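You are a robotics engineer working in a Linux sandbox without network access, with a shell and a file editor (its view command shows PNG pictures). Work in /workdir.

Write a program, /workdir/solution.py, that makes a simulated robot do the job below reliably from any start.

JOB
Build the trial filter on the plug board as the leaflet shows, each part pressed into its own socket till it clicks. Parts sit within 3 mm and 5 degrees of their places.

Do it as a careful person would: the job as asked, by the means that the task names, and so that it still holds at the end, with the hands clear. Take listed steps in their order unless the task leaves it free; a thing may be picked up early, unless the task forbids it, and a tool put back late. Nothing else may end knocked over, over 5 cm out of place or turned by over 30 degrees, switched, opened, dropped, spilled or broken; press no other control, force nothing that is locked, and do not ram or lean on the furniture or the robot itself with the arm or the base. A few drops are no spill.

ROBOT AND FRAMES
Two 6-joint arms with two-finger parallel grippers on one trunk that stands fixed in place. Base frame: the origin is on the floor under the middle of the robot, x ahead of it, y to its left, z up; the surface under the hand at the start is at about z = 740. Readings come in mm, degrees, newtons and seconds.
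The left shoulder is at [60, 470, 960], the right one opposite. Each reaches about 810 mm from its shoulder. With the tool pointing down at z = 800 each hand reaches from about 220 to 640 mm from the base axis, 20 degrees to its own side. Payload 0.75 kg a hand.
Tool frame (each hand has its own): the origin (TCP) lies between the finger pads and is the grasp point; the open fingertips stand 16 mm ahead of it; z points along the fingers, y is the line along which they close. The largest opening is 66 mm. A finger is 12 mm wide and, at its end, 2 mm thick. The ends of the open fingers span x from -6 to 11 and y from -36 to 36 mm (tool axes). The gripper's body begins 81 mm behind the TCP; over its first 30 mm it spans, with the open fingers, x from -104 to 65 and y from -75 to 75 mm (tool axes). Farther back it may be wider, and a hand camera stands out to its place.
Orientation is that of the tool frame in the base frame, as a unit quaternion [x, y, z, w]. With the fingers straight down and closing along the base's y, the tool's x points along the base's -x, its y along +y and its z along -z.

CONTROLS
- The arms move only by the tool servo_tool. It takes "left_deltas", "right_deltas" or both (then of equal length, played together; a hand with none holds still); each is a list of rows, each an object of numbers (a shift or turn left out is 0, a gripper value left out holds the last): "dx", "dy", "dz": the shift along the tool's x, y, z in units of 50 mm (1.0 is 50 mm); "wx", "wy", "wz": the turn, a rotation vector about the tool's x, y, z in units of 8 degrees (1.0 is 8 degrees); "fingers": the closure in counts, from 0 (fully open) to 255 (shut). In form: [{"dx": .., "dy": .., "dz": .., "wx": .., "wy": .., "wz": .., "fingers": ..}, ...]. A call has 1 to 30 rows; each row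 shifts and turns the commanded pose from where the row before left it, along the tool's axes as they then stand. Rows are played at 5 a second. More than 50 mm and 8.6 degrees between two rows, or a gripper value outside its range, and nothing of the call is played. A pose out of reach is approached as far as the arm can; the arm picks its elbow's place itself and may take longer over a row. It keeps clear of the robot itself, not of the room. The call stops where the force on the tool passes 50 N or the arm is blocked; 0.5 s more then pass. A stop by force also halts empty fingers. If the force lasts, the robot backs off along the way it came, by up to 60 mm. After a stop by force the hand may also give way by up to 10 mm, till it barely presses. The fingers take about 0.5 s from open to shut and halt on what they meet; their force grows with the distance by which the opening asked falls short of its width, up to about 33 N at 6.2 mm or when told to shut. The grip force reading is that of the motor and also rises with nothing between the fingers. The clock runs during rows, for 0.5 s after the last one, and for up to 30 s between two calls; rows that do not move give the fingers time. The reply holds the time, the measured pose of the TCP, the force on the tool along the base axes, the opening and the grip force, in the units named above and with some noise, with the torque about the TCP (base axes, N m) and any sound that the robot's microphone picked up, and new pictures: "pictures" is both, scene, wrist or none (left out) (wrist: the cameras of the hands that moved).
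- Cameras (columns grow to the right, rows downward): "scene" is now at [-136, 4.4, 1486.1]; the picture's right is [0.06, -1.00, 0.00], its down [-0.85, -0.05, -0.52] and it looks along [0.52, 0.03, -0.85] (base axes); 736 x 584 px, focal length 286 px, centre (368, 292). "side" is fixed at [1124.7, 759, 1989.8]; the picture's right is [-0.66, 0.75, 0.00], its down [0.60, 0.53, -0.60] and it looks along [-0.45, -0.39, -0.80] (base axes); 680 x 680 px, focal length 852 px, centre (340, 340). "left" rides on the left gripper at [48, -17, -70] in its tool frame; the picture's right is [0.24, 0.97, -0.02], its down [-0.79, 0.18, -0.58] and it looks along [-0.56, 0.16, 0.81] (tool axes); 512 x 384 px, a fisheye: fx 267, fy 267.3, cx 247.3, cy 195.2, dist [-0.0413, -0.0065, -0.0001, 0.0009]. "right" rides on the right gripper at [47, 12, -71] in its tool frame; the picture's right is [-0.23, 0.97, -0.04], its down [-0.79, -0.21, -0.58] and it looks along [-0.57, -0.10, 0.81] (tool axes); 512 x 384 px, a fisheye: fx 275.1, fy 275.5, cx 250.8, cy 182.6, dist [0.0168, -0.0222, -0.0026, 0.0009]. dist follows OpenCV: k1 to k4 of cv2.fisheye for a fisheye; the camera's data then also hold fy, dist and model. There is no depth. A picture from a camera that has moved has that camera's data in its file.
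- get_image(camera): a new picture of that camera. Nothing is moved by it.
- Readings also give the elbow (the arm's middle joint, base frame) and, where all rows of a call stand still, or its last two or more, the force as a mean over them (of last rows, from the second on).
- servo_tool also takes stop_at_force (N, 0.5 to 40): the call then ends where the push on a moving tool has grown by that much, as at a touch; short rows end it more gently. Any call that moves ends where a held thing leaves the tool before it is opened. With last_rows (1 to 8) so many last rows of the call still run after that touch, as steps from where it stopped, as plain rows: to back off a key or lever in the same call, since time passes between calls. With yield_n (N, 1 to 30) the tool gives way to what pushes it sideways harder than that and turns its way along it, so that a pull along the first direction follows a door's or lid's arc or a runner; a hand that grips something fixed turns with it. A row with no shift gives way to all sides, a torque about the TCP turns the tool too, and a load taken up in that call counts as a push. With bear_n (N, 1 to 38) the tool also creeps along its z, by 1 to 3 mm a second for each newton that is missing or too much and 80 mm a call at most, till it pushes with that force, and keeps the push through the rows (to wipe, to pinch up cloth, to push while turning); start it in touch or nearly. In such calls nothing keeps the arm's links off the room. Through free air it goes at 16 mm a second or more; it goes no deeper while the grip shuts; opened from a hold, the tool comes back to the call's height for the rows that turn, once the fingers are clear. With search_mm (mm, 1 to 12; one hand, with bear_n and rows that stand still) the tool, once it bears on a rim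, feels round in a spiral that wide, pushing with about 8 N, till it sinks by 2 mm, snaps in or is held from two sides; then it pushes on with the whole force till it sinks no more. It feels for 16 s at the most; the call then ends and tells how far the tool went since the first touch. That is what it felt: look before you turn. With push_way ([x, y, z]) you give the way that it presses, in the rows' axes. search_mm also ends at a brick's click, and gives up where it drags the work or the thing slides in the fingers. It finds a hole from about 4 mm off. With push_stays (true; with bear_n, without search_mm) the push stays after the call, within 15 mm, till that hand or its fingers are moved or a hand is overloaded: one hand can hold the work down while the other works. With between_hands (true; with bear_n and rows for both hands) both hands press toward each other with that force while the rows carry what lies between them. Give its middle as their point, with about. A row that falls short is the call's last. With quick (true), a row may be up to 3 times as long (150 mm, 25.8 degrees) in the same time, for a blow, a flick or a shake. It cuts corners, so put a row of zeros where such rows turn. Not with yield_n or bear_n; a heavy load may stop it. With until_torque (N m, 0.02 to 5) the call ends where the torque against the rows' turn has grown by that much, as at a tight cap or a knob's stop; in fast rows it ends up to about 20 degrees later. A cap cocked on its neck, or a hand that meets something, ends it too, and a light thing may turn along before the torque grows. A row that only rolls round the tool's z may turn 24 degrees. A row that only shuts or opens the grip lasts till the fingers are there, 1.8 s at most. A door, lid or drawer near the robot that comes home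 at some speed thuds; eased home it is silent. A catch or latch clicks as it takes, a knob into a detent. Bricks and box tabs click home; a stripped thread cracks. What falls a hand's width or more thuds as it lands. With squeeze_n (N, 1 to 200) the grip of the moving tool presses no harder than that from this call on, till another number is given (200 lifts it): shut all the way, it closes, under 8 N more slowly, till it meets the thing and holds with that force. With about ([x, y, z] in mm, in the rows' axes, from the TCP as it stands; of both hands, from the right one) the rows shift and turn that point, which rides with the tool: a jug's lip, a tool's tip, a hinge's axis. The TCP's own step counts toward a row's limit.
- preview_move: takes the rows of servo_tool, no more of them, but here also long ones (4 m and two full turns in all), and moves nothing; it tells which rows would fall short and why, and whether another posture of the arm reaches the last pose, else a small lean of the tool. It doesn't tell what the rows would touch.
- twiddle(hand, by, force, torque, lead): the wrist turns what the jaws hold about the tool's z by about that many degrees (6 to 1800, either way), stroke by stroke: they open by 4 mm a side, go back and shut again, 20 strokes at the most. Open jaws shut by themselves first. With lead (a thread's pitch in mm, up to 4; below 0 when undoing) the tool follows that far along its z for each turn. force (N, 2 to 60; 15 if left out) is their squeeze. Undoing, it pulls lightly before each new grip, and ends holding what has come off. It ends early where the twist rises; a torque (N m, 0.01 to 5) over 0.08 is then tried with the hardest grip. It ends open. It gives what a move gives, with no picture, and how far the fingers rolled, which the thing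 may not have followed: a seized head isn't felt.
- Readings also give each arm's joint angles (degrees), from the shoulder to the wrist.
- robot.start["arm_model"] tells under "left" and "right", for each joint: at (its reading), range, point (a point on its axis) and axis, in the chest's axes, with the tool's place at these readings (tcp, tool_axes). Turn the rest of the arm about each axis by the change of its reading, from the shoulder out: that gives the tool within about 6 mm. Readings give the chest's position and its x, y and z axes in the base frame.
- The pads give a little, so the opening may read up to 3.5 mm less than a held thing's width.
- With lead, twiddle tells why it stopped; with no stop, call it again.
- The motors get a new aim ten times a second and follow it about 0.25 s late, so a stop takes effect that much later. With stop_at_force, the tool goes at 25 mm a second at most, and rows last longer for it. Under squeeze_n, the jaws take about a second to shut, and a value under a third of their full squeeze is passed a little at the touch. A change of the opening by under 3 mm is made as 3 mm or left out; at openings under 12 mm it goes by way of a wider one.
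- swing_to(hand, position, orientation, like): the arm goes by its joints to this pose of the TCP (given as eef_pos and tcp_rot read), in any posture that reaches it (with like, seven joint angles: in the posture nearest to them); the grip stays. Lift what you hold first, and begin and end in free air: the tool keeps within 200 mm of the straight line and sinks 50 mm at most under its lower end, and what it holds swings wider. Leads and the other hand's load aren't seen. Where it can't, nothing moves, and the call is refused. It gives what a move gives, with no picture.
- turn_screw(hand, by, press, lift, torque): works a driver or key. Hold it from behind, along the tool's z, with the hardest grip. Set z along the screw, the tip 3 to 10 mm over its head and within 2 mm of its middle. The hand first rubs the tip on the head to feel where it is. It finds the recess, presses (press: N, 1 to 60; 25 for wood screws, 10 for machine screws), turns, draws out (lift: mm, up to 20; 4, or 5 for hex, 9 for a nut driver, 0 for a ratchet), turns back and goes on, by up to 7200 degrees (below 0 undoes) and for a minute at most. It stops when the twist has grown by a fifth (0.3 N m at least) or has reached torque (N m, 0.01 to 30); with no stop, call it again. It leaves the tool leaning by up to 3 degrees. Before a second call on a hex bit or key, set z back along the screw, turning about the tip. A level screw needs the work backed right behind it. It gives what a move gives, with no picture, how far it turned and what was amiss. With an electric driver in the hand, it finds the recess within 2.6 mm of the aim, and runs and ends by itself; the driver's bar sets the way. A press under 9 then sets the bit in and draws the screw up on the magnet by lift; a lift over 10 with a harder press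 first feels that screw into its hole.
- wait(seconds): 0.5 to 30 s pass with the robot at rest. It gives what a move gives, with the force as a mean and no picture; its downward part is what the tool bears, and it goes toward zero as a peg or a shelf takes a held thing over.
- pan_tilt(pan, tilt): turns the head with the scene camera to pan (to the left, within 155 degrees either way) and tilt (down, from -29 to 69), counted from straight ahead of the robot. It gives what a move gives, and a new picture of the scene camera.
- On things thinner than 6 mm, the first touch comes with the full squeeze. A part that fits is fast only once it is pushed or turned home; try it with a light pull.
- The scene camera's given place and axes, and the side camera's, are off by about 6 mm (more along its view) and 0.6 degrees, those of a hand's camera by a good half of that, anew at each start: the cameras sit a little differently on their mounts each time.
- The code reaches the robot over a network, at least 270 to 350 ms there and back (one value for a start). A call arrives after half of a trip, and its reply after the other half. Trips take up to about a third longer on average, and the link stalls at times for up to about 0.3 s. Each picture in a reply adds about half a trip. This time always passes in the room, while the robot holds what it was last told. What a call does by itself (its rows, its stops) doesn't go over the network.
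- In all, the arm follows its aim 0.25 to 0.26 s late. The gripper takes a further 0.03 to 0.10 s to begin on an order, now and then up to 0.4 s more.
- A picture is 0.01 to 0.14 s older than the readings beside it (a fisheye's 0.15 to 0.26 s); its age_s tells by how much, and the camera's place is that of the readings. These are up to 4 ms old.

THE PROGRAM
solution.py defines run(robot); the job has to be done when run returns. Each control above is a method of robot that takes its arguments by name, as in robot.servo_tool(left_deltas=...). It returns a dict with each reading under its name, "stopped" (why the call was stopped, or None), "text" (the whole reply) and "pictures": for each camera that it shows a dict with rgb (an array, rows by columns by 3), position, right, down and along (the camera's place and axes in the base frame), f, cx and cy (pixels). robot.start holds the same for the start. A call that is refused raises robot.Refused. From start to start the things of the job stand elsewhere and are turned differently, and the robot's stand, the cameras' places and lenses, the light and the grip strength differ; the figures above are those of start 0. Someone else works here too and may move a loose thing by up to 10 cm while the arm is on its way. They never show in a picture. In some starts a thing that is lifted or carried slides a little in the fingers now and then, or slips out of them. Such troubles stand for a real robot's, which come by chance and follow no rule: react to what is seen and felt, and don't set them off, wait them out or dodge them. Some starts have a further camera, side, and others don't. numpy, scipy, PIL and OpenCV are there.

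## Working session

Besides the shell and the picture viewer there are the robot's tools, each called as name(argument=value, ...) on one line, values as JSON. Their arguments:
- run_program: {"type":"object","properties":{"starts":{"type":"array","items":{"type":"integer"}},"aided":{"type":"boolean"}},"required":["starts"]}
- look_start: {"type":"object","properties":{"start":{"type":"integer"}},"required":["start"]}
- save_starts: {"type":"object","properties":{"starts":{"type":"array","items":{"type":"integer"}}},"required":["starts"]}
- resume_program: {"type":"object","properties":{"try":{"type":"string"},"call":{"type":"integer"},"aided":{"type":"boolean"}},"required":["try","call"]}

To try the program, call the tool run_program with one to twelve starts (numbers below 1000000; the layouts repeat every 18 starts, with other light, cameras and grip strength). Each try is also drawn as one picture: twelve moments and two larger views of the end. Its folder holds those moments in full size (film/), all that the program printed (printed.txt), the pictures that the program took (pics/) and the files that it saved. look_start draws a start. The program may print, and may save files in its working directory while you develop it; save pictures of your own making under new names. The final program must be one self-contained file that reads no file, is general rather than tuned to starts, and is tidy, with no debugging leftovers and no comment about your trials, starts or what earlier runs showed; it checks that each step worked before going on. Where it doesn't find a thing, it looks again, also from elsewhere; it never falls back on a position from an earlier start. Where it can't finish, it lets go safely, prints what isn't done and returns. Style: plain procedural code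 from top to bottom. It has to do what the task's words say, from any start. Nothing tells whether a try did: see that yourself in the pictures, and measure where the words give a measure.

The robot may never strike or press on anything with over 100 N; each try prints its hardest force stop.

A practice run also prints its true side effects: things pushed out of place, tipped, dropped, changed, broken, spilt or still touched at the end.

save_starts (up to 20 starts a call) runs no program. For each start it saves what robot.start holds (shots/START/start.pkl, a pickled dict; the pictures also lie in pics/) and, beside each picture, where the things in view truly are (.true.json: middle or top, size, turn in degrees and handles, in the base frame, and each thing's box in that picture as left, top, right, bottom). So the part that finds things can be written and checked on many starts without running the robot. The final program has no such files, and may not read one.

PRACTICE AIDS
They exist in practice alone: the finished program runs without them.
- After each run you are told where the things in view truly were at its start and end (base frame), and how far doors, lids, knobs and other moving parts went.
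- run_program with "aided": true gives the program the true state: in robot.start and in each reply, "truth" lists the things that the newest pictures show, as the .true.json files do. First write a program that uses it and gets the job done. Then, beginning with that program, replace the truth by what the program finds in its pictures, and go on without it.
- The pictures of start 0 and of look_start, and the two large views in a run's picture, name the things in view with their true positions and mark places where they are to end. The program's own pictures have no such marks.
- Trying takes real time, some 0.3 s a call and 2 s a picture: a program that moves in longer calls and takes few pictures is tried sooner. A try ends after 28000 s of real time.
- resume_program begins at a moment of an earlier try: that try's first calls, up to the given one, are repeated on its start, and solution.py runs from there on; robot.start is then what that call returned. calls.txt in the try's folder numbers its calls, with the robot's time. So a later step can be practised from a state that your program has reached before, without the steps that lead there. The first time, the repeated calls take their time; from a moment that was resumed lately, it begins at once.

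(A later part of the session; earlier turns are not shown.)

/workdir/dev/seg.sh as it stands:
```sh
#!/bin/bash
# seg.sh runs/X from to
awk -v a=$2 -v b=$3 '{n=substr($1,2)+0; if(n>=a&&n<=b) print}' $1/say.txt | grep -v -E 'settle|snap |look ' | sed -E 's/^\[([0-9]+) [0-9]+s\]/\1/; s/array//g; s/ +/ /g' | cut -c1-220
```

View /workdir/m1.png

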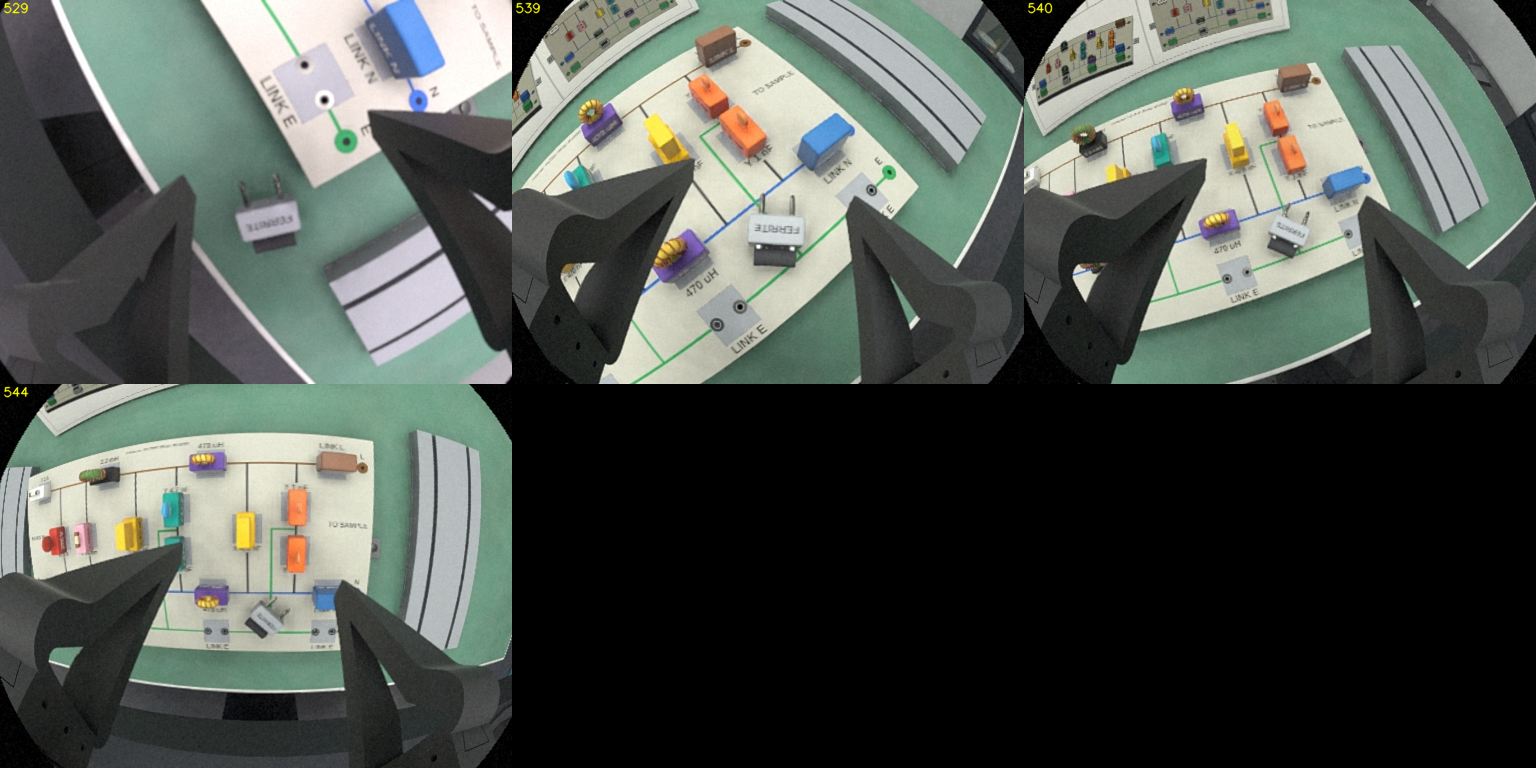

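View /workdir/m.png

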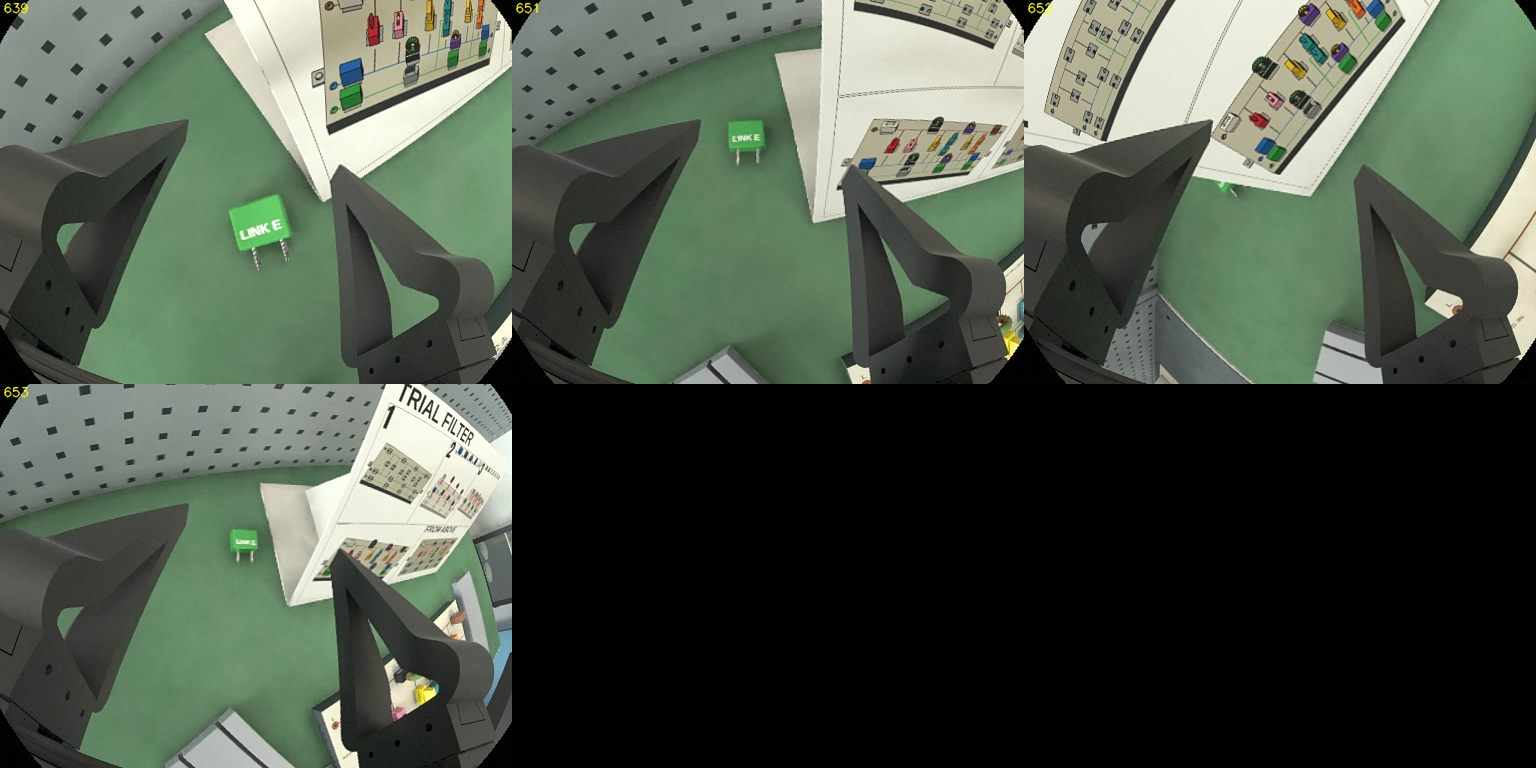

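```bash
cd /workdir; for k in ferrite fuse; do echo $k; grep -h -B0 "locate $k" runs/0{18,19,20}_*/say.txt | awk '{print $5}' | sort -n | tr '\n' ' '; echo; done; echo others; grep -h "locate " runs/0{18,19,20}_*/say.txt | grep -v -E 'ferrite|fuse' | grep -o -E 'locate [^[]*' | sed 's/locate //' | awk '{s=$NF; if(s=="False") s=$(NF-1); if (s+0<0.58) print}' | sort | tr '\n' ';'; echo; dev/seg.sh runs/020_start19 142 210 | grep -v search
```

```text
ferrite
                                                 0.24 0.39 0.45 0.47 0.49 0.49 0.49 0.50 0.50 0.50 0.50 0.51 0.51 0.57 0.57 0.58 0.59 0.60 0.60 0.61 0.63 0.64 0.66 0.66 0.66 0.67 0.67 0.68 0.68 0.68 0.72 0.73 0.73 0.74 0.75 0.75 0.76 0.76 0.77 0.77 0.78 0.79 0.79 0.80 0.80 0.80 0.81 0.81 0.82 0.83 
fuse
                                                 0.48 0.51 0.54 0.54 0.55 0.55 0.56 0.56 0.56 0.57 0.57 0.58 0.59 0.60 0.60 0.61 0.61 0.62 0.62 0.62 0.63 0.63 0.65 0.67 0.68 0.69 0.72 0.72 0.73 0.74 0.75 0.75 0.75 0.76 0.76 0.76 0.77 0.77 0.78 0.78 0.78 0.79 0.80 0.81 0.81 0.82 0.82 0.82 0.82 0.83 
others
1 nF capacitor 0.31 ;1 nF capacitor 0.45 ;1 nF capacitor 0.48 ;1 nF capacitor 0.50 ;1 nF capacitor 0.51 ;1 nF capacitor 0.53 ;1 nF capacitor 0.55 ;4.7 nF capacitor 0.00 False;4.7 nF capacitor 0.00 False;4.7 nF capacitor 0.00 False;4.7 nF capacitor 0.07 ;4.7 nF capacitor 0.24 ;4.7 nF capacitor 0.27 ;4.7 nF capacitor 0.54 ;4.7 nF capacitor 0.55 ;4.7 nF capacitor 0.56 ;film capacitor 0.36 ;film capacitor 0.43 ;film capacitor 0.47 ;film capacitor 0.47 ;film capacitor 0.51 ;film capacitor 0.53 ;film capacitor 0.53 ;film capacitor 0.54 ;film capacitor 0.57 ;large choke 0.48 ;large choke 0.54 ;large choke 0.57 ;large choke 0.57 ;resistor 0.54 ;resistor 0.56 ;small choke 0.56 ;
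142 SEATED
142 ===== 3 line link
143 locate line link 0.79 [ 0.1 1.4 -0.1 -0. 0. 0.4]
143 plan ('left', 33, 42, 1.9, 2.7, ([-104., -16.]))
152 reached [3.2 3.9 6.4] [-6.3 -6.5 0.9]
152 PICK FAILED
157 plan ('left', 32, 42, 2.7, 3.5, ([-104., -16.]))
166 reached [2.5 4.9 7.8] [-5.1 -4.8 1.4]
166 PICK FAILED
171 plan ('left', 33, 42, 2.7, 3.5, ([-104., -16.]))
174 reached [3.7 4.9 7.3] [0.5 1.3 1.1]
174 PICK FAILED
179 plan ('left', 573, 34, 2.7, 3.6, ([-104., -16.]))
184 reached [ 4.5 2.9 10. ] [-5.6 -4.8 6.4]
184 PICK FAILED
189 plan ('left', 32, 42, 3.5, 4.4, ([-104., -16.]))
198 reached [2.1 5.8 7.7] [-5. -5. 1.6]
198 PICK FAILED
203 plan ('left', 573, 34, 3.7, 4.6, ([-104., -16.]))
209 reached [1.5 1.4 1.4] [-3.9 -3.2 0.3]
210 shut 21.80 22.40 [2.1 2.4 1.5]
```

```bash
cd /workdir; dev/seg.sh runs/020_start25 584 710 | grep -v search | cut -c1-130
```

```text
584 SEATED
584 ===== 8 earth link
585 locate earth link 0.71 [ 0.1 0.2 -0.1 0. 0. 0.5]
585 plan ('left', 64, 46, 0.3, 0.8, False)
593 reached [ 1.3 -0.3 -1.8] [-0.1 -8.2 2.2]
594 shut 33.00 34.00 [ 1.4 -0.4 -1.8]
596 held 0.93 [-1.4 0.4 2.7 -0. 1.8 0. ]
604 hover [ 2.5 -2.2 19.9] [-0.4 -0.5 -2.6]
605 down [ 4.2 -0.2 14.2] [-7.5 -9.1 21.9]
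606 circle 1.50 [ 4.8 0.8 14.2] [-3.1 -5.4 16.7]
607 circle 3 [ 3.6 1.6 13.5] [-7.4 -9.2 22.9]
608 held 0.85 [-0.2 -0.4 -0.6 -0. 11.6 0. ]
611 laid [ 2. -2.6 2.5]
617 plan ('left', 72, 46, 0.2, 0.3, False)
621 reached [ 1. -2.4 -0.7] [-5. -1.2 2.1]
622 shut 33.00 34.00 [ 1.2 -2.5 -0.6]
624 held 1.28 [-0.2 -0.1 -0.1 0. 0.5 0. ]
627 hover [-0.1 -0.1 19.9] [-2.5 -4.4 0.5]
628 down [ 1.5 2.1 15. ] [-3.5 1.6 20.2]
629 circle 1.50 [ 1.6 2.1 15. ] [-6.4 -1.5 17. ]
630 circle 3 [ 1.8 2.1 15. ] [-5.4 -2.5 17.4]
631 held 1.23 [-0.4 -0. -0. 0. 0.8 -0. ]
633 hover [ 0.4 0. 19.3] [-0.7 -1.9 2.1]
634 down [ 1.5 1.8 15.1] [-6. -2.3 16.1]
635 circle 1.50 [ 1.7 1.8 15.1] [-6.9 -1.4 16.7]
636 circle 3 [ 2.1 1.5 15.1] [-7.6 -3.6 18.3]
637 held 1.23 [-0.3 -0. -0.2 0. 1.1 -0. ]
640 hover [ 0.3 0.1 19.4] [-1.7 -3.7 0.7]
641 down [ 1.9 1.8 15.2] [-4.1 1.9 21.9]
642 circle 1.50 [ 1.9 1.8 15.3] [-4.1 0.5 17.1]
643 circle 3 [ 2.1 2. 15.3] [-9.3 -3.7 20.5]
644 held 1.29 [-0.3 0. -0.1 -0. 0.5 -0. ]
652 hover [ 0.6 1.5 19.8] [-0.8 -0.9 0.8]
653 down [ 1.6 2.5 15.1] [-4.5 -0.2 16.4]
654 circle 1.50 [ 1.5 2.4 15.1] [-7.1 -1.7 17.8]
655 circle 3 [ 1.9 2.5 15.1] [-8.4 -2.4 18.3]
656 held 1.26 [-0.4 0.1 -0.1 -0. 0.2 -0. ]
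658 hover [ 0.2 0.1 18.2] [-2.2 -3.6 0.9]
659 down [ 2. 2.9 15. ] [-4.5 -0.1 19.2]
660 circle 1.50 [ 2.1 2.6 15.1] [-7.1 0.8 16.8]
661 circle 3 [ 2.4 2.7 15. ] [-9.8 -3.1 19.3]
662 held 1.27 [-0.3 -0. -0.2 0. 0.7 0. ]
666 hover [-0.3 -0.2 19.6] [-2.1 -3.7 0.8]
667 down [ 2.8 1.7 15.1] [-6.2 -1.1 17.6]
668 circle 1.50 [ 2.9 1.7 15.1] [-5.1 -0.4 16. ]
669 circle 3 [ 3. 1.9 15.1] [-8. -3.6 19.1]
673 laid [ 2.1 -2.5 -0.1]
680 plan ('left', 72, 46, 0.2, 0.3, False)
690 reached [ 1.4 -3.1 -0.5] [-5.7 -1.8 2.6]
691 shut 33.00 34.00 [ 2.3 -3.4 -0.5]
693 held 1.34 [-0.1 0. 0. 0. 0.3 0. ]
701 hover [-1.7 -0.3 19.8] [-1.7 -3.2 0.2]
702 down [ 0.9 1.3 14.5] [-7.1 -2. 17.9]
703 circle 1.50 [ 1. 0.8 14.2] [-8.7 -2.4 19. ]
704 circle 3 [ 0.3 -0. 6.1] [-7.4 -3.1 6.4]
705 !! {'heard': 'snap'}
705 bear [ -0. -0. -15.] miss [ 0.2 -0.4 -2.8] [ 0.9 0.4 -0. ] F [-1.6 0.7 7.4] [-0.2 -0. 0.1]
705 rock 6 [ 0.4 -0.5 0.3]
706 bear [0. 0. 0.] miss [ 0.1 -0. 0. ] [ 0.9 0.4 -0. ] F [-3.5 -0.4 1.5] [ 0. -0. 0.]
706 clicked 0.26
708 SEATED
708 ===== 11 earth link
709 locate earth link 0.77 [ 0.2 -0.1 -0.1 -0. -0. -0.8]
709 plan ('left', 46, 46, 0.1, 0.8, ([ -4., -76.]))
```

```bash
cd /workdir; cat dev/v3.py; awk '{n=substr($1,2)+0; if(n>=143&&n<=153) print}' runs/020_start19/say.txt | cut -c1-150; cd dev; python v3.py 20 19 144 153
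```

```text
from base import *
k=(int(sys.argv[1]),int(sys.argv[2])); a,b=int(sys.argv[3]),int(sys.argv[4])
for e in loadlog(k):
    if a<=e[0]<=b:
        r=e[3]; h='left' if 'left_deltas' in e[2] or e[2].get('hand')=='left' else 'right'
        print(e[0],e[1],len(e[2].get(h+'_deltas',[])),r['time'],r[h+'_eef_pos'],r[h+'_ft_force'],r[h+'_finger_gap'],r[h+'_grasp_force'],r[h+'_joint angles'],r.get('heard'),r['stopped'] and r['stopped'][:60])
[143 413s]    snap left 143 0 [0. 0. 0. 0. 0. 0.]
[143 413s] locate line link 0.79 [ 0.1  1.4 -0.1 -0.   0.   0.4]
[143 413s] plan ('left', 33, 42, 1.9, 2.7, array([-104.,  -16.]))
[144 417s]    settle [ 3.9 -0.1 -1. ] [ -2.2   3.6 -10.9   3.9   3.   -7.1]
[145 418s]    settle [-0.9 -2.4  2.6] [-2.   4.  -3.   1.6  1.5 -0.3]
[146 419s]    settle [-1.9 -1.1  2.7] [ 0.7  3.9 -2.1 -4.2  1.6  3.8]
[147 420s]    settle [-2.8 -0.7  2.4] [ 0.1  3.3 -1.6  0.9  3.4  4.7]
[148 422s]    settle [-2.5 -0.8  3.2] [-1.2  0.6  6.5  4.9 -6.7 -3.2]
[149 423s]    settle [ 11.8   4.  -10.9] [ -0.8  -3.5 -18.5   2.4   8.4  -3.3]
[150 424s]    settle [ 3.3  1.  -1.5] [-0.2 -0.2 -3.4 -0.4 -2.5 -3.5]
[152 428s] reached [3.2 3.9 6.4] [-6.3 -6.5  0.9]
[152 428s] PICK FAILED
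[153 429s] look [-19.7 172.2 -16.7] 240 0.13 left
144 servo_tool 9 416.8 [607.3, 50.1, 801.6] [0.8, -1.0, 1.3] 42.0 0.0 [38.4, 64.9, 0.0, 36.4, -4.3, 49.3, -149.1] None None
145 servo_tool 2 418.1 [605.1, 52.3, 796.0] [2.2, -1.3, -1.6] 42.0 0.0 [38.5, 64.9, 0.0, 37.1, -4.5, 49.1, -148.4] None None
146 servo_tool 2 419.3 [603.8, 51.1, 795.6] [1.0, -1.7, -1.2] 42.0 0.2 [38.7, 64.9, 0.0, 37.2, -5.1, 49.1, -148.0] None None
147 servo_tool 2 420.5 [603.0, 51.0, 795.6] [-0.3, 0.0, -2.3] 42.0 0.0 [38.7, 64.9, 0.0, 37.3, -4.6, 49.3, -147.9] None None
148 servo_tool 2 421.8 [603.6, 51.0, 795.0] [5.1, -3.0, -1.8] 42.0 0.1 [38.5, 64.6, 0.0, 38.1, -4.2, 48.3, -148.7] None None
149 servo_tool 2 423.0 [609.0, 47.2, 814.5] [-1.3, 1.6, -1.4] 42.0 0.0 [38.6, 64.2, 0.0, 35.6, -4.4, 49.8, -148.7] None None
150 servo_tool 2 424.3 [606.2, 49.2, 802.0] [-1.0, -0.1, 1.4] 42.0 0.0 [38.6, 64.5, 0.0, 37.1, -4.7, 48.7, -148.7] None None
151 servo_tool 2 425.5 [605.1, 49.8, 800.9] [0.5, -1.1, 0.6] 42.0 0.2 [38.7, 64.5, 0.0, 37.2, -4.7, 48.9, -148.7] None None
152 servo_tool 5 427.5 [607.3, 44.6, 779.7] [-7.1, 5.6, 0.9] 42.0 0.1 [38.9, 68.0, 0.0, 34.6, -5.0, 47.4, -147.6] None None
153 servo_tool 5 429.3 [608.1, 42.7, 831.8] [0.4, -1.5, -2.4] 42.0 0.1 [38.9, 64.5, 0.0, 31.5, -4.1, 54.0, -149.0] None None
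```

```bash
cd /workdir; dev/seg.sh runs/020_start19 236 263 | grep -E 'plan|reached|shut|FAILED'; dev/seg.sh runs/020_start19 439 447| grep -E 'plan|reached|shut|FAILED'; echo 22; dev/seg.sh runs/020_start22 41 48| grep -E 'plan|reached|shut|FAILED'; echo 25;  dev/seg.sh runs/020_start25 168 177| grep -E 'plan|reached|shut|FAILED'; echo 16; dev/seg.sh runs/020_start16 41 49| grep -E 'plan|reached|shut|FAILED';  dev/seg.sh runs/020_start16 660 700| grep -E 'plan|reached|shut|FAILED'; echo 15; dev/seg.sh runs/020_start15 163 210 | cut -c1-150; echo 21;  dev/seg.sh runs/020_start21 488 506 | grep -v rock | cut -c1-150;  dev/seg.sh runs/020_start21 583 605 | grep -v rock| cut -c1-150
```

```text
238 plan ('left', 68, 40, 1.4, 1.6, False)
242 reached [ 1.7 11.8 13.8] [ 1.1 -2.4 13.6]
242 PICK FAILED
247 plan ('left', 63, 40, 1.2, 2.1, ([ 20., -21.]))
250 reached [-0. 4.6 2.3] [ 0.2 -3. 2.9]
253 shut 33.00 34.00 [-0.6 0.7 -0.2]
259 plan ('left', 72, 46, 0.2, 0.3, False)
263 reached [4. 0.5 7.3] [-3.6 -0.4 1.9]
263 PICK FAILED
441 plan ('right', 46, 46, 0.1, 1.0, ([126., -84.]))
444 reached [0.1 0.4 1.8] [0. 0.9 2.6]
445 shut 0.00 34.00 [ 0.4 -0.4 0.6]
446 PICK FAILED
22
43 plan ('right', 35, 40, 1.2, 2.0, ([ 62., -21.]))
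47 reached [ 0.1 3.9 15.1] [ 6.3 -4.8 27.3]
47 PICK FAILED
25
169 plan ('left', 43, 42, 1.1, 1.9, ([ 18., -81.]))
174 reached [ 0.3 1.9 -0.9] [1.2 1.4 2. ]
175 shut 0.00 34.00 [ 0. 1.2 -1.6]
176 PICK FAILED
16
43 plan ('right', 46, 46, 0.1, 1.0, ([140., 9.]))
46 reached [-0.8 -1.4 -0.8] [0.5 0.4 2.4]
47 shut 0.00 34.00 [-0.5 -1.4 -0.9]
48 PICK FAILED
661 plan ('left', 445, 40, 1.6, 2.5, ([ 130., -118.]))
666 reached [-2.5 -3.4 1.7] [-0.9 -2.2 19. ]
667 shut 32.90 28.00 [-2.9 -2. 1.6]
674 plan ('right', 68, 46, 0.2, 0.4, False)
677 reached [-5.7 1.5 12.7] [ 4.8 -4. 12.2]
677 PICK FAILED
682 plan ('right', 45, 46, 0.1, 0.9, ([ 130., -118.]))
687 reached [-5. 0. 12.6] [ 0.6 -1.2 16.3]
687 PICK FAILED
692 plan ('right', 46, 46, 0.1, 0.9, ([ 130., -118.]))
695 reached [-0.8 -0.5 4.6] [ 0. -0.8 5.8]
698 shut 32.90 34.00 [-3.3 0.6 4.1]
15
163 reached [ 1.5 -0.6 0.9] [-5.2 -2. 0.7]
164 shut 33.10 34.00 [ 1.8 -0.4 0.8]
166 held 1.08 [-0.1 0.2 0.1 0. 9.3 0. ]
168 hover [ 0.2 -0.5 20.7] [-3.5 -2. 1.3]
169 down [ 0.6 0.4 12. ] [-10.6 -13.4 15.3]
170 bear [ -0. -0. -15.] miss [-0.6 0.1 -1.3] [-0.5 -0.3 0.2] F [4.8 7.2 4.9] [ 0.3 -0.1 0. ]
170 rock 6 [-0.4 0.3 7.7]
171 bear [ -0. -0. -25.1] miss [-0.8 0.1 -0.7] [-0.5 -0.7 0.6] F [ 5. 6.8 16. ] [ 0.3 -0.1 0.1]
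171 rock 15 [-0.5 0.2 4. ]
172 bear [ -0. -0. -32.2] miss [-0.7 0.3 -0.2] [-0.6 -0.9 0.5] F [ 6.4 12.1 20.5] [ 0.4 -0.3 0.1]
172 rock 23 [-0.5 0.4 0.8]
173 bear [0. 0. 0.] miss [ 0.2 -0.3 0.5] [-0.4 -0.8 0.5] F [ 2.5 5.7 -10.4] [-0.1 -0.1 -0. ]
173 NO CLICK 1.26
174 bear [ 0. 0. 15.] miss [-0.2 -0.1 2. ] [-0.2 -0.6 0.4] F [ -1.5 -2.4 -17.9] [-0.3 0. 0.1]
174 DRAW 6 [-0.2 -0.1 2. ]
175 bear [ 0. 0. 21.] miss [ 0.1 -0.1 3. ] [ 0.1 -0.3 0.2] F [ -2.9 -2.4 -17.2] [-0.4 0. 0.2]
175 DRAW 12 [ 0.1 -0.1 3. ]
176 bear [ 0. 0. 27.] miss [ 0.1 -0. 3.3] [ 0.2 -0.2 0.2] F [ -3.9 -5.5 -20.9] [-0.6 0.2 0.3]
176 DRAW 18 [ 0.1 -0. 3.3]
177 bear [ 0. 0. 33.] miss [0.6 0. 4.3] [ 0.5 0.2 -0.1] F [ -4.3 -8.6 -17.9] [-0.6 0.1 0.3]
177 DRAW 24 [0.6 0. 4.3]
178 bear [0. 0. 0.] miss [-0.2 0.3 -0.3] [ 0.2 0.1 -0.1] F [ 0.1 -2.3 4.2] [-0.1 0.2 0.3]
182 ABOVE [ 0.6 2. 13.7] 30.80 [-10.4 -9.5 16.3]
183 bear [ -0. -0. -15.] miss [-0.8 -1.5 0.3] [-0.4 0.2 0.1] F [-0.4 -0.6 11.5] [0.1 0.2 0.1]
183 rock 6 [-0.6 -0.7 11. ]
184 bear [ -0. -0. -18.5] miss [-0.9 -0.9 1.8] [-0.3 -0. 0.2] F [-0.3 0.6 14.7] [ 0.1 -0.1 -0.1]
184 rock 15 [-0.7 -0.1 9.8]
185 !! {'heard': 'snap'}
185 bear [ -0. -0. -26.8] miss [-0.4 -2.5 -1.6] [-0.7 -0.1 0.2] F [ 2.8 3.3 18.2] [ 0.1 -0.1 -0.1]
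185 rock 23 [-0.1 -1.8 5.2]
186 bear [0. 0. 0.] miss [ 0.2 -0.3 -0. ] [-0.5 -0.2 0.2] F [ 3.1 2.6 -0.2] [-0.1 0. 0.1]
186 pressed from above 5.14 30.80 True
191 search inspect large choke 0.56 (([-59.9, -66.5, -0.1]), ([ 0., -0., 1.]))
191 NOT SEATED
192 search large choke 0.51 [-60. -66.3 -0. ]
195 search inspect large choke 0.59 (([-60.1, -66.4, -0.1]), ([ 0., -0., 1.]))
195 plan ('left', 103, 46, 0.1, 0.1, False)
197 reached [ 0.4 -0.1 1.2] [1.4 0.9 1.4]
198 shut 33.10 34.00 [ 0.3 -0.2 0.9]
199 !! {'stopped': 'stopped in row 5 (left hand): the arm was blocked; the commanded pose is now the measured one'}
201 !! {'heard': 'pop'}
201 held 0.67 [-1.3 -0.6 0.1 0. -5.6 -0. ]
203 hover [ 0.4 -0.1 20.3] [-4. -3.1 0.4]
204 down [0.4 0.1 8.6] [ 0.2 -0.8 5. ]
205 bear [ -0. -0. -15.] miss [-0.1 0. 0.2] [ 0.1 0. -0.2] F [0.5 1. 9.9] [ 0.1 -0.1 -0.1]
205 rock 6 [0.1 0.1 5.9]
206 bear [ -0. -0. -20.1] miss [-0.2 0. 1.3] [-0. -0.1 -0.3] F [ 1.6 2.1 16.6] [0.1 0.1 0. ]
206 rock 15 [0. 0.1 4.2]
207 !! {'heard': 'snap'}
207 bear [ -0. -0. -26.5] miss [ 0.1 -0. -0.3] [-0. -0.1 -0.2] F [ 2.9 1.4 20.1] [-0.1 -0. -0.1]
207 rock 23 [ 0.3 -0. 0.9]
208 bear [0. 0. 0.] miss [ 0.1 -0.1 0.3] [ 0.1 0. -0.3] F [ 0.8 -0.6 2.7] [-0. -0.1 -0.1]
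208 clicked 1.18
210 SEATED
210 ===== 6 small choke
21
490 hover [-0.3 -0.5 18.6] [-0.5 -0.2 -3. ]
491 down [0.2 0.7 9.2] [-6.4 -7.9 6.8]
492 bear [ -0. -0. -15.] miss [ 0.4 -0.1 -0.9] [ 0.1 0.2 -0.4] F [ 0.3 -0.3 12.5] [ 0. -0.1 0.1]
493 bear [ -0. -0. -17.5] miss [0.2 0.1 2.1] [ 0.1 -0. -0.3] F [ 0.7 -0.4 15.7] [-0.1 -0.3 -0. ]
494 bear [ -0. -0. -24.8] miss [ 0.2 -0. 1.5] [ 0.1 0.2 -0.2] F [ 2.6 0.8 21.3] [-0.1 -0.4 -0.1]
495 bear [ -0. -0. -32.5] miss [0.2 0.1 2.7] [ 0. 0.1 -0.1] F [ 1.2 3. 31.9] [-0.3 -0.4 -0.2]
496 bear [ -0. -0. -35.6] miss [0.1 0.1 2.7] [-0. 0.2 -0.1] F [ 0.6 0.7 35.9] [-0.5 -0.4 -0.3]
497 bear [0. 0. 0.] miss [ 0.2 -0.1 -0.2] [-0. 0. -0.1] F [-2.1 -2.9 1. ] [-0.1 0.1 0. ]
497 NO CLICK 2.50
501 ABOVE [ 0.2 -0.9 3. ] 21.80 [-1.1 -1.9 3. ]
502 bear [ -0. -0. -15.] miss [-1.8 2.2 1.8] [0.4 0.1 0. ] F [-1.2 1.2 15. ] [ 0. -0.1 -0.1]
503 !! {'heard': 'snap'}
503 bear [ -0. -0. -15.] miss [ 2.2 -2.3 1.2] [-0. 0.2 -0.6] F [-0.4 -0.7 13.8] [-0.1 -0.2 -0. ]
504 bear [0. 0. 0.] miss [0.3 0.3 0.3] [ 0. -0. -0.5] F [ 1.5 3.5 -0.2] [ 0. -0. -0.1]
504 pressed from above 1.51 21.80 True
506 SEATED
506 ===== 12 varistor
585 hover [-0.5 -0.1 19. ] [ 1.8 2.4 -2.6]
586 down [0.4 0.4 6.4] [-2.6 -5.8 9. ]
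587 bear [ -0. -0. -15.] miss [0.1 0.5 0.7] [ 0.1 0.2 -0.3] F [-1.1 -3.8 18. ] [0.1 0. 0. ]
588 bear [ -0. -0. -12.] miss [0.1 0.6 2.5] [ 0.1 -0.1 -0.2] F [-3.2 -7.4 18.1] [-0.1 0.1 -0. ]
589 bear [ -0. -0. -17.] miss [-0. 0.3 0.8] [ 0. -0.2 -0.2] F [-2.1 -1.8 18.6] [ 0. -0. -0.1]
590 bear [0. 0. 0.] miss [ 0.2 -0.1 -0.1] [-0.1 -0.1 -0.2] F [-2.3 -5.4 -0.7] [-0.2 0.2 -0. ]
590 NO CLICK 1.35
591 bear [ 0. 0. 15.] miss [0.5 0.2 1.4] [-0. -0.2 -0.1] F [ -4.3 -5.4 -11.7] [-0.4 0.2 0. ]
591 DRAW 6 [0.5 0.2 1.4]
592 bear [ 0. 0. 21.] miss [0.5 0.2 1.6] [ 0.1 -0. -0.2] F [ -2.2 -7.9 -13.5] [-0.4 0. -0. ]
592 DRAW 12 [0.5 0.2 1.6]
593 bear [ 0. 0. 27.] miss [0.7 0.3 1.9] [ 0.2 -0. -0.2] F [ -5.1 -12.4 -17.1] [-0.7 0.2 0. ]
593 DRAW 18 [0.7 0.3 1.9]
594 bear [ 0. 0. 33.] miss [0.6 0.4 2.7] [ 0.5 0.1 -0.4] F [ -5.7 -14. -18.6] [-0.7 0.3 0.1]
594 DRAW 24 [0.6 0.4 2.7]
595 bear [0. 0. 0.] miss [-0.4 0.1 0.1] [ 0.5 0.1 -0.2] F [-1.4 -5.1 5.7] [-0.1 0. 0. ]
600 ABOVE [0.1 1.6 3.2] 21.80 [-2. -1.9 4. ]
601 bear [ -0. -0. -15.] miss [0.7 2.1 2.1] [ 0.3 -0.4 -0.2] F [-0.8 -0.2 14.5] [0.2 0. 0. ]
602 !! {'heard': 'snap'}
602 bear [ -0. -0. -15.5] miss [1.2 2.5 1.5] [ 0.3 -0.4 -0.4] F [ 1.4 0.9 14.8] [ 0.2 0. -0. ]
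603 bear [0. 0. 0.] miss [-2.7 1.6 -0.2] [ 0.2 0.2 -0.1] F [-1.7 -0.6 3.5] [ 0. -0. 0.]
603 pressed from above 1.31 21.80 True
605 SEATED
605 ===== 11 earth link
```

```bash
cd /workdir; cat dev/v6.py; grep -h ' clicked ' runs/020_*/say.txt | awk '{print $4}' | sort -n | awk '{a[NR]=$1} END{print NR, a[1],a[2],a[int(NR/2)],a[NR-5],a[NR-2],a[NR-1],a[NR]}'
```

```text
from base import *
def aims_of(k):
    """replays the commanded aims: list of (call, hand, aims rows, joints after, stopped)"""
    L=loadlog(k); arms={n:new_arm(L[0][3],n) for n in HANDS}; cmd={}; out=[]
    job=SimpleNamespace(arms=list(arms.values()),clicked=False)
    for n,name,kw,r,_ in L[1:]:
        if name=='get_image': continue
        take_readings(job,r)
        if name=='swing_to':
            cmd[kw['hand']]=pose(Rotation.from_quat(kw['orientation']).as_matrix(),kw['position'])
        elif name=='servo_tool':
            h='left' if 'left_deltas' in kw else 'right'; T=cmd[h]; rows=[]
            for row in kw[h+'_deltas']:
                T=T@pose(rotation(np.radians(8*np.array([row[c] for c in ('wx','wy','wz')]))),50*np.array([row[c] for c in ('dx','dy','dz')])); rows.append(T)
            cmd[h]=T; out.append((n,h,backward(arms[h],np.array(rows)),arms[h].joints.copy(),r['stopped'],np.array(r[h+'_ft_force'])))
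    return out
if __name__=='__main__':
    k=(int(sys.argv[1]),int(sys.argv[2])); A=aims_of(k); last={}
    for n,h,aims,q,st,F in A:
        if any(int(a)<=n<=int(b) for a,b in zip(sys.argv[3::2],sys.argv[4::2])): print(n,h,len(aims),'daim',np.degrees(aims[-1]-last[h][0]),'dq',np.degrees(q-last[h][1]),'a-q',np.degrees(aims[-1]-q))
        last[h]=(aims[-1],q)
195 -2.10 -1.26 0.25 1.41 1.62 1.65 1.72
```

```bash
cd /workdir/dev; python v6.py 20 19 143 153 158 166 260 263; echo; python v6.py 20 25 624 642 | cut -c1-170
```

```text
143 left 22 daim [ -11.69   25.39  -43.61   28.54   -6.6  -267.77] dq [ -11.69   23.58  -44.72   28.83   -5.58 -268.07] a-q [ 0.07 -1.41  0.74 -0.36 -0.43  0.18]
144 left 9 daim [-4.12 -0.57  2.48 21.38  9.04 20.43] dq [-4.15 -0.58  1.97 21.49  9.24 19.7 ] a-q [ 0.11 -1.4   1.25 -0.47 -0.63  0.9 ]
145 left 2 daim [ 0.2  -1.89  0.87 -0.31 -0.24  0.57] dq [ 0.02  0.04  0.79 -0.23 -0.14  0.68] a-q [ 0.29 -3.34  1.33 -0.55 -0.72  0.79]
146 left 2 daim [ 0.16 -0.32  0.24 -0.12 -0.12  0.  ] dq [ 0.27 -0.01  0.09 -0.58  0.01  0.41] a-q [ 0.18 -3.65  1.48 -0.1  -0.85  0.39]
147 left 2 daim [-0.34 -0.31  0.17  0.61 -0.13  0.  ] dq [-0.06 -0.06  0.05  0.51  0.18  0.09] a-q [-0.1  -3.9   1.6   0.   -1.16  0.29]
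148 left 2 daim [ 0.   -0.26  0.13 -0.   -0.27 -0.95] dq [-0.14 -0.27  0.81  0.4  -1.01 -0.79] a-q [ 0.04 -3.89  0.92 -0.39 -0.42  0.13]
149 left 2 daim [ 0.18  0.   -2.25 -0.17  1.13  0.  ] dq [ 0.05 -0.41 -2.49 -0.25  1.52 -0.02] a-q [ 0.17 -3.48  1.17 -0.31 -0.81  0.14]
150 left 2 daim [ 0.06  2.6   0.77 -0.19 -0.36  0.  ] dq [ 0.06  0.34  1.5  -0.28 -1.1  -0.01] a-q [ 0.17 -1.22  0.44 -0.23 -0.08  0.16]
151 left 2 daim [ 0.    0.    0.28  0.    0.36 -0.  ] dq [ 0.03 -0.01  0.12 -0.02  0.19  0.01] a-q [ 0.15 -1.21  0.59 -0.21  0.09  0.15]
152 left 5 daim [ 0.25  3.2  -2.23 -0.15 -2.3   1.02] dq [ 0.26  3.45 -2.6  -0.28 -1.46  1.09] a-q [ 0.14 -1.47  0.96 -0.07 -0.74  0.08]
153 left 5 daim [-0.05 -6.14 -3.33  0.63  6.89 -1.03] dq [-0.02 -3.47 -3.14  0.91  6.54 -1.39] a-q [ 0.11 -4.14  0.77 -0.35 -0.39  0.44]
158 left 21 daim [-13.13  -3.21   7.43  54.33  -0.69 179.73] dq [-12.71  -3.17   6.94  53.24   0.12 181.12] a-q [-0.04 -1.75  1.92 -0.02 -1.43 -0.25]
159 left 2 daim [ 0.22 -2.07  1.34 -0.   -0.68  0.  ] dq [ 0.    0.15  1.72  0.08 -1.13 -0.17] a-q [ 0.17 -3.98  1.54 -0.11 -0.98 -0.08]
160 left 2 daim [ 0.06 -0.58  0.   -0.11  0.97 -0.  ] dq [ 0.01 -0.26  0.09 -0.02  0.72 -0.15] a-q [ 0.22 -4.3   1.45 -0.19 -0.73  0.07]
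161 left 2 daim [ 0.05 -0.38 -2.28 -0.   -0.41  0.  ] dq [ 0.   -0.83 -1.25  0.01 -0.62 -0.  ] a-q [ 0.26 -3.85  0.42 -0.2  -0.52  0.08]
162 left 2 daim [ 0.05  2.81  0.86 -0.12  0.41 -0.  ] dq [ 0.07  0.43 -0.08 -0.01  0.43 -0.18] a-q [ 0.24 -1.47  1.36 -0.32 -0.54  0.25]
163 left 2 daim [-0.   -0.    0.95 -0.   -0.41  0.49] dq [ 0.03  0.19  1.32 -0.19 -0.3   0.51] a-q [ 0.21 -1.66  0.99 -0.13 -0.65  0.23]
164 left 2 daim [ 0.   -1.85 -1.81  0.   -0.    0.  ] dq [ 0.04 -0.26 -1.22 -0.1  -0.22  0.28] a-q [ 0.18 -3.25  0.4  -0.03 -0.43 -0.04]
165 left 2 daim [-0.35  0.    0.86 -0.    0.41 -0.  ] dq [-0.36  0.08 -0.17  0.6   0.51 -0.57] a-q [ 0.19 -3.33  1.42 -0.63 -0.52  0.53]
166 left 6 daim [ 0.82  5.2  -2.4  -0.11 -2.23  0.59] dq [ 0.72  3.14 -1.39 -0.41 -1.99  0.77] a-q [ 0.29 -1.26  0.41 -0.32 -0.77  0.34]
260 left 6 daim [ 2.63 10.61 -7.92  0.35  1.7   7.93] dq [ 2.72  8.62 -8.18  1.11  2.49  6.9 ] a-q [ 0.35 -0.97  0.33 -0.86 -0.34  0.7 ]
261 left 2 daim [ 0.19  0.1   1.02 -0.32 -0.2   0.  ] dq [ 0.08  0.08  0.97 -0.75 -0.73  0.31] a-q [ 0.46 -0.95  0.37 -0.43  0.19  0.39]
262 left 2 daim [0.12 0.   0.   0.53 0.6  0.  ] dq [ 0.2  -0.02  0.44  0.04  0.02  0.32] a-q [ 0.38 -0.93 -0.07  0.05  0.77  0.07]
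263 left 5 daim [-0.29  3.12 -1.87 -1.44 -1.4   2.48] dq [-0.02  2.67 -1.54 -0.92 -0.79  2.17] a-q [ 0.11 -0.48 -0.4  -0.48  0.17  0.38]

624 left 20 daim [-43.87  -9.75  19.15  85.74  34.45 -76.76] dq [-43.79 -13.01  20.15  85.89  33.44 -77.24] a-q [-0.3  -0.33 -0.51 -0.05  0.87  0.09]
625 left 3 daim [-0.08  1.18 -0.61  0.17  0.   -0.32] dq [-0.01  1.02 -0.01  0.18 -0.14 -0.37] a-q [-0.37 -0.17 -1.12 -0.07  1.01  0.13]
626 left 2 daim [-0.2   0.24 -0.47 -0.27  0.49  0.  ] dq [-0.2   0.02 -0.08 -0.25  0.11  0.01] a-q [-0.37  0.05 -1.5  -0.09  1.39  0.12]
627 left 2 daim [-0.04  0.23 -0.4  -0.    0.4  -0.  ] dq [-0.01  0.3  -0.53 -0.05  0.54  0.09] a-q [-0.41 -0.02 -1.38 -0.04  1.26  0.03]
628 left 5 daim [ 0.25  1.32  1.29  0.35 -3.05 -0.63] dq [-0.07  0.41  0.09  0.2  -1.21 -0.43] a-q [-0.08  0.89 -0.18  0.1  -0.59 -0.17]
629 left 15 daim [ 0.31  0.   -0.31  0.04  0.35  0.22] dq [ 0.07 -0.54  0.72  0.01 -0.9   0.32] a-q [ 0.15  1.43 -1.2   0.14  0.66 -0.27]
630 left 21 daim [-0.15  0.19 -0.4   0.03  0.17  0.12] dq [-0.06  0.25 -0.32  0.1   0.38 -0.01] a-q [ 0.06  1.37 -1.27  0.07  0.45 -0.14]
631 left 6 daim [-0.16 -5.39  0.1  -0.49  3.    0.92] dq [ 0.   -1.73 -0.05 -0.38  2.11  0.51] a-q [-0.1  -2.28 -1.12 -0.05  1.34  0.27]
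632 left 4 daim [-0.07  3.6  -0.04  0.43 -1.06 -0.72] dq [ 0.02  1.37 -0.08  0.17 -0.44 -0.21] a-q [-0.19 -0.05 -1.08  0.21  0.72 -0.23]
633 left 2 daim [-0.06  0.34 -0.44 -0.    0.26  0.  ] dq [ 0.03  0.4  -0.45  0.02  0.02  0.  ] a-q [-0.29 -0.11 -1.07  0.19  0.96 -0.23]
634 left 5 daim [ 0.07  1.45  0.56  0.07 -2.41 -0.63] dq [ 0.01  0.37  0.02 -0.01 -0.93 -0.48] a-q [-0.23  0.97 -0.54  0.27 -0.53 -0.38]
635 left 14 daim [ 0.07  0.02 -0.05  0.03  0.37  0.21] dq [-0.1  -0.31  0.49  0.27 -0.56  0.27] a-q [-0.06  1.31 -1.07  0.03  0.41 -0.44]
636 left 21 daim [ 0.07  0.19 -0.39  0.03  0.17  0.12] dq [ 0.07  0.2  -0.28 -0.02  0.33 -0.09] a-q [-0.05  1.3  -1.19  0.08  0.24 -0.23]
637 left 6 daim [-0.15 -5.41  0.15 -0.48  2.97  0.93] dq [ 0.17 -1.97  0.04 -0.22  1.72  0.64] a-q [-0.37 -2.15 -1.07 -0.18  1.5   0.06]
638 left 4 daim [-0.13  3.78 -0.35  0.45 -0.85 -0.71] dq [ 0.01  1.29  0.14  0.24 -0.53 -0.52] a-q [-0.51  0.34 -1.56  0.03  1.18 -0.12]
639 left 2 daim [-0.32  0.65 -0.83 -0.    0.63  0.  ] dq [-0.15  0.8  -0.72 -0.    0.26 -0.11] a-q [-0.68  0.19 -1.67  0.03  1.55 -0.01]
640 left 2 daim [-0.2  -0.   -0.25  0.    0.42  0.  ] dq [-0.34  0.11 -0.31  0.1   0.43  0.  ] a-q [-0.53  0.08 -1.62 -0.07  1.53 -0.01]
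641 left 5 daim [ 0.75  1.14  1.49 -0.23 -3.18 -0.63] dq [ 0.15  0.23  0.15 -0.07 -1.2  -0.18] a-q [ 0.06  0.99 -0.28 -0.23 -0.46 -0.46]
642 left 15 daim [ 0.04  0.   -0.31  0.32  0.35  0.19] dq [-0.03 -0.63  0.88  0.08 -1.02 -0.24] a-q [ 0.13  1.63 -1.47  0.01  0.91 -0.03]
```

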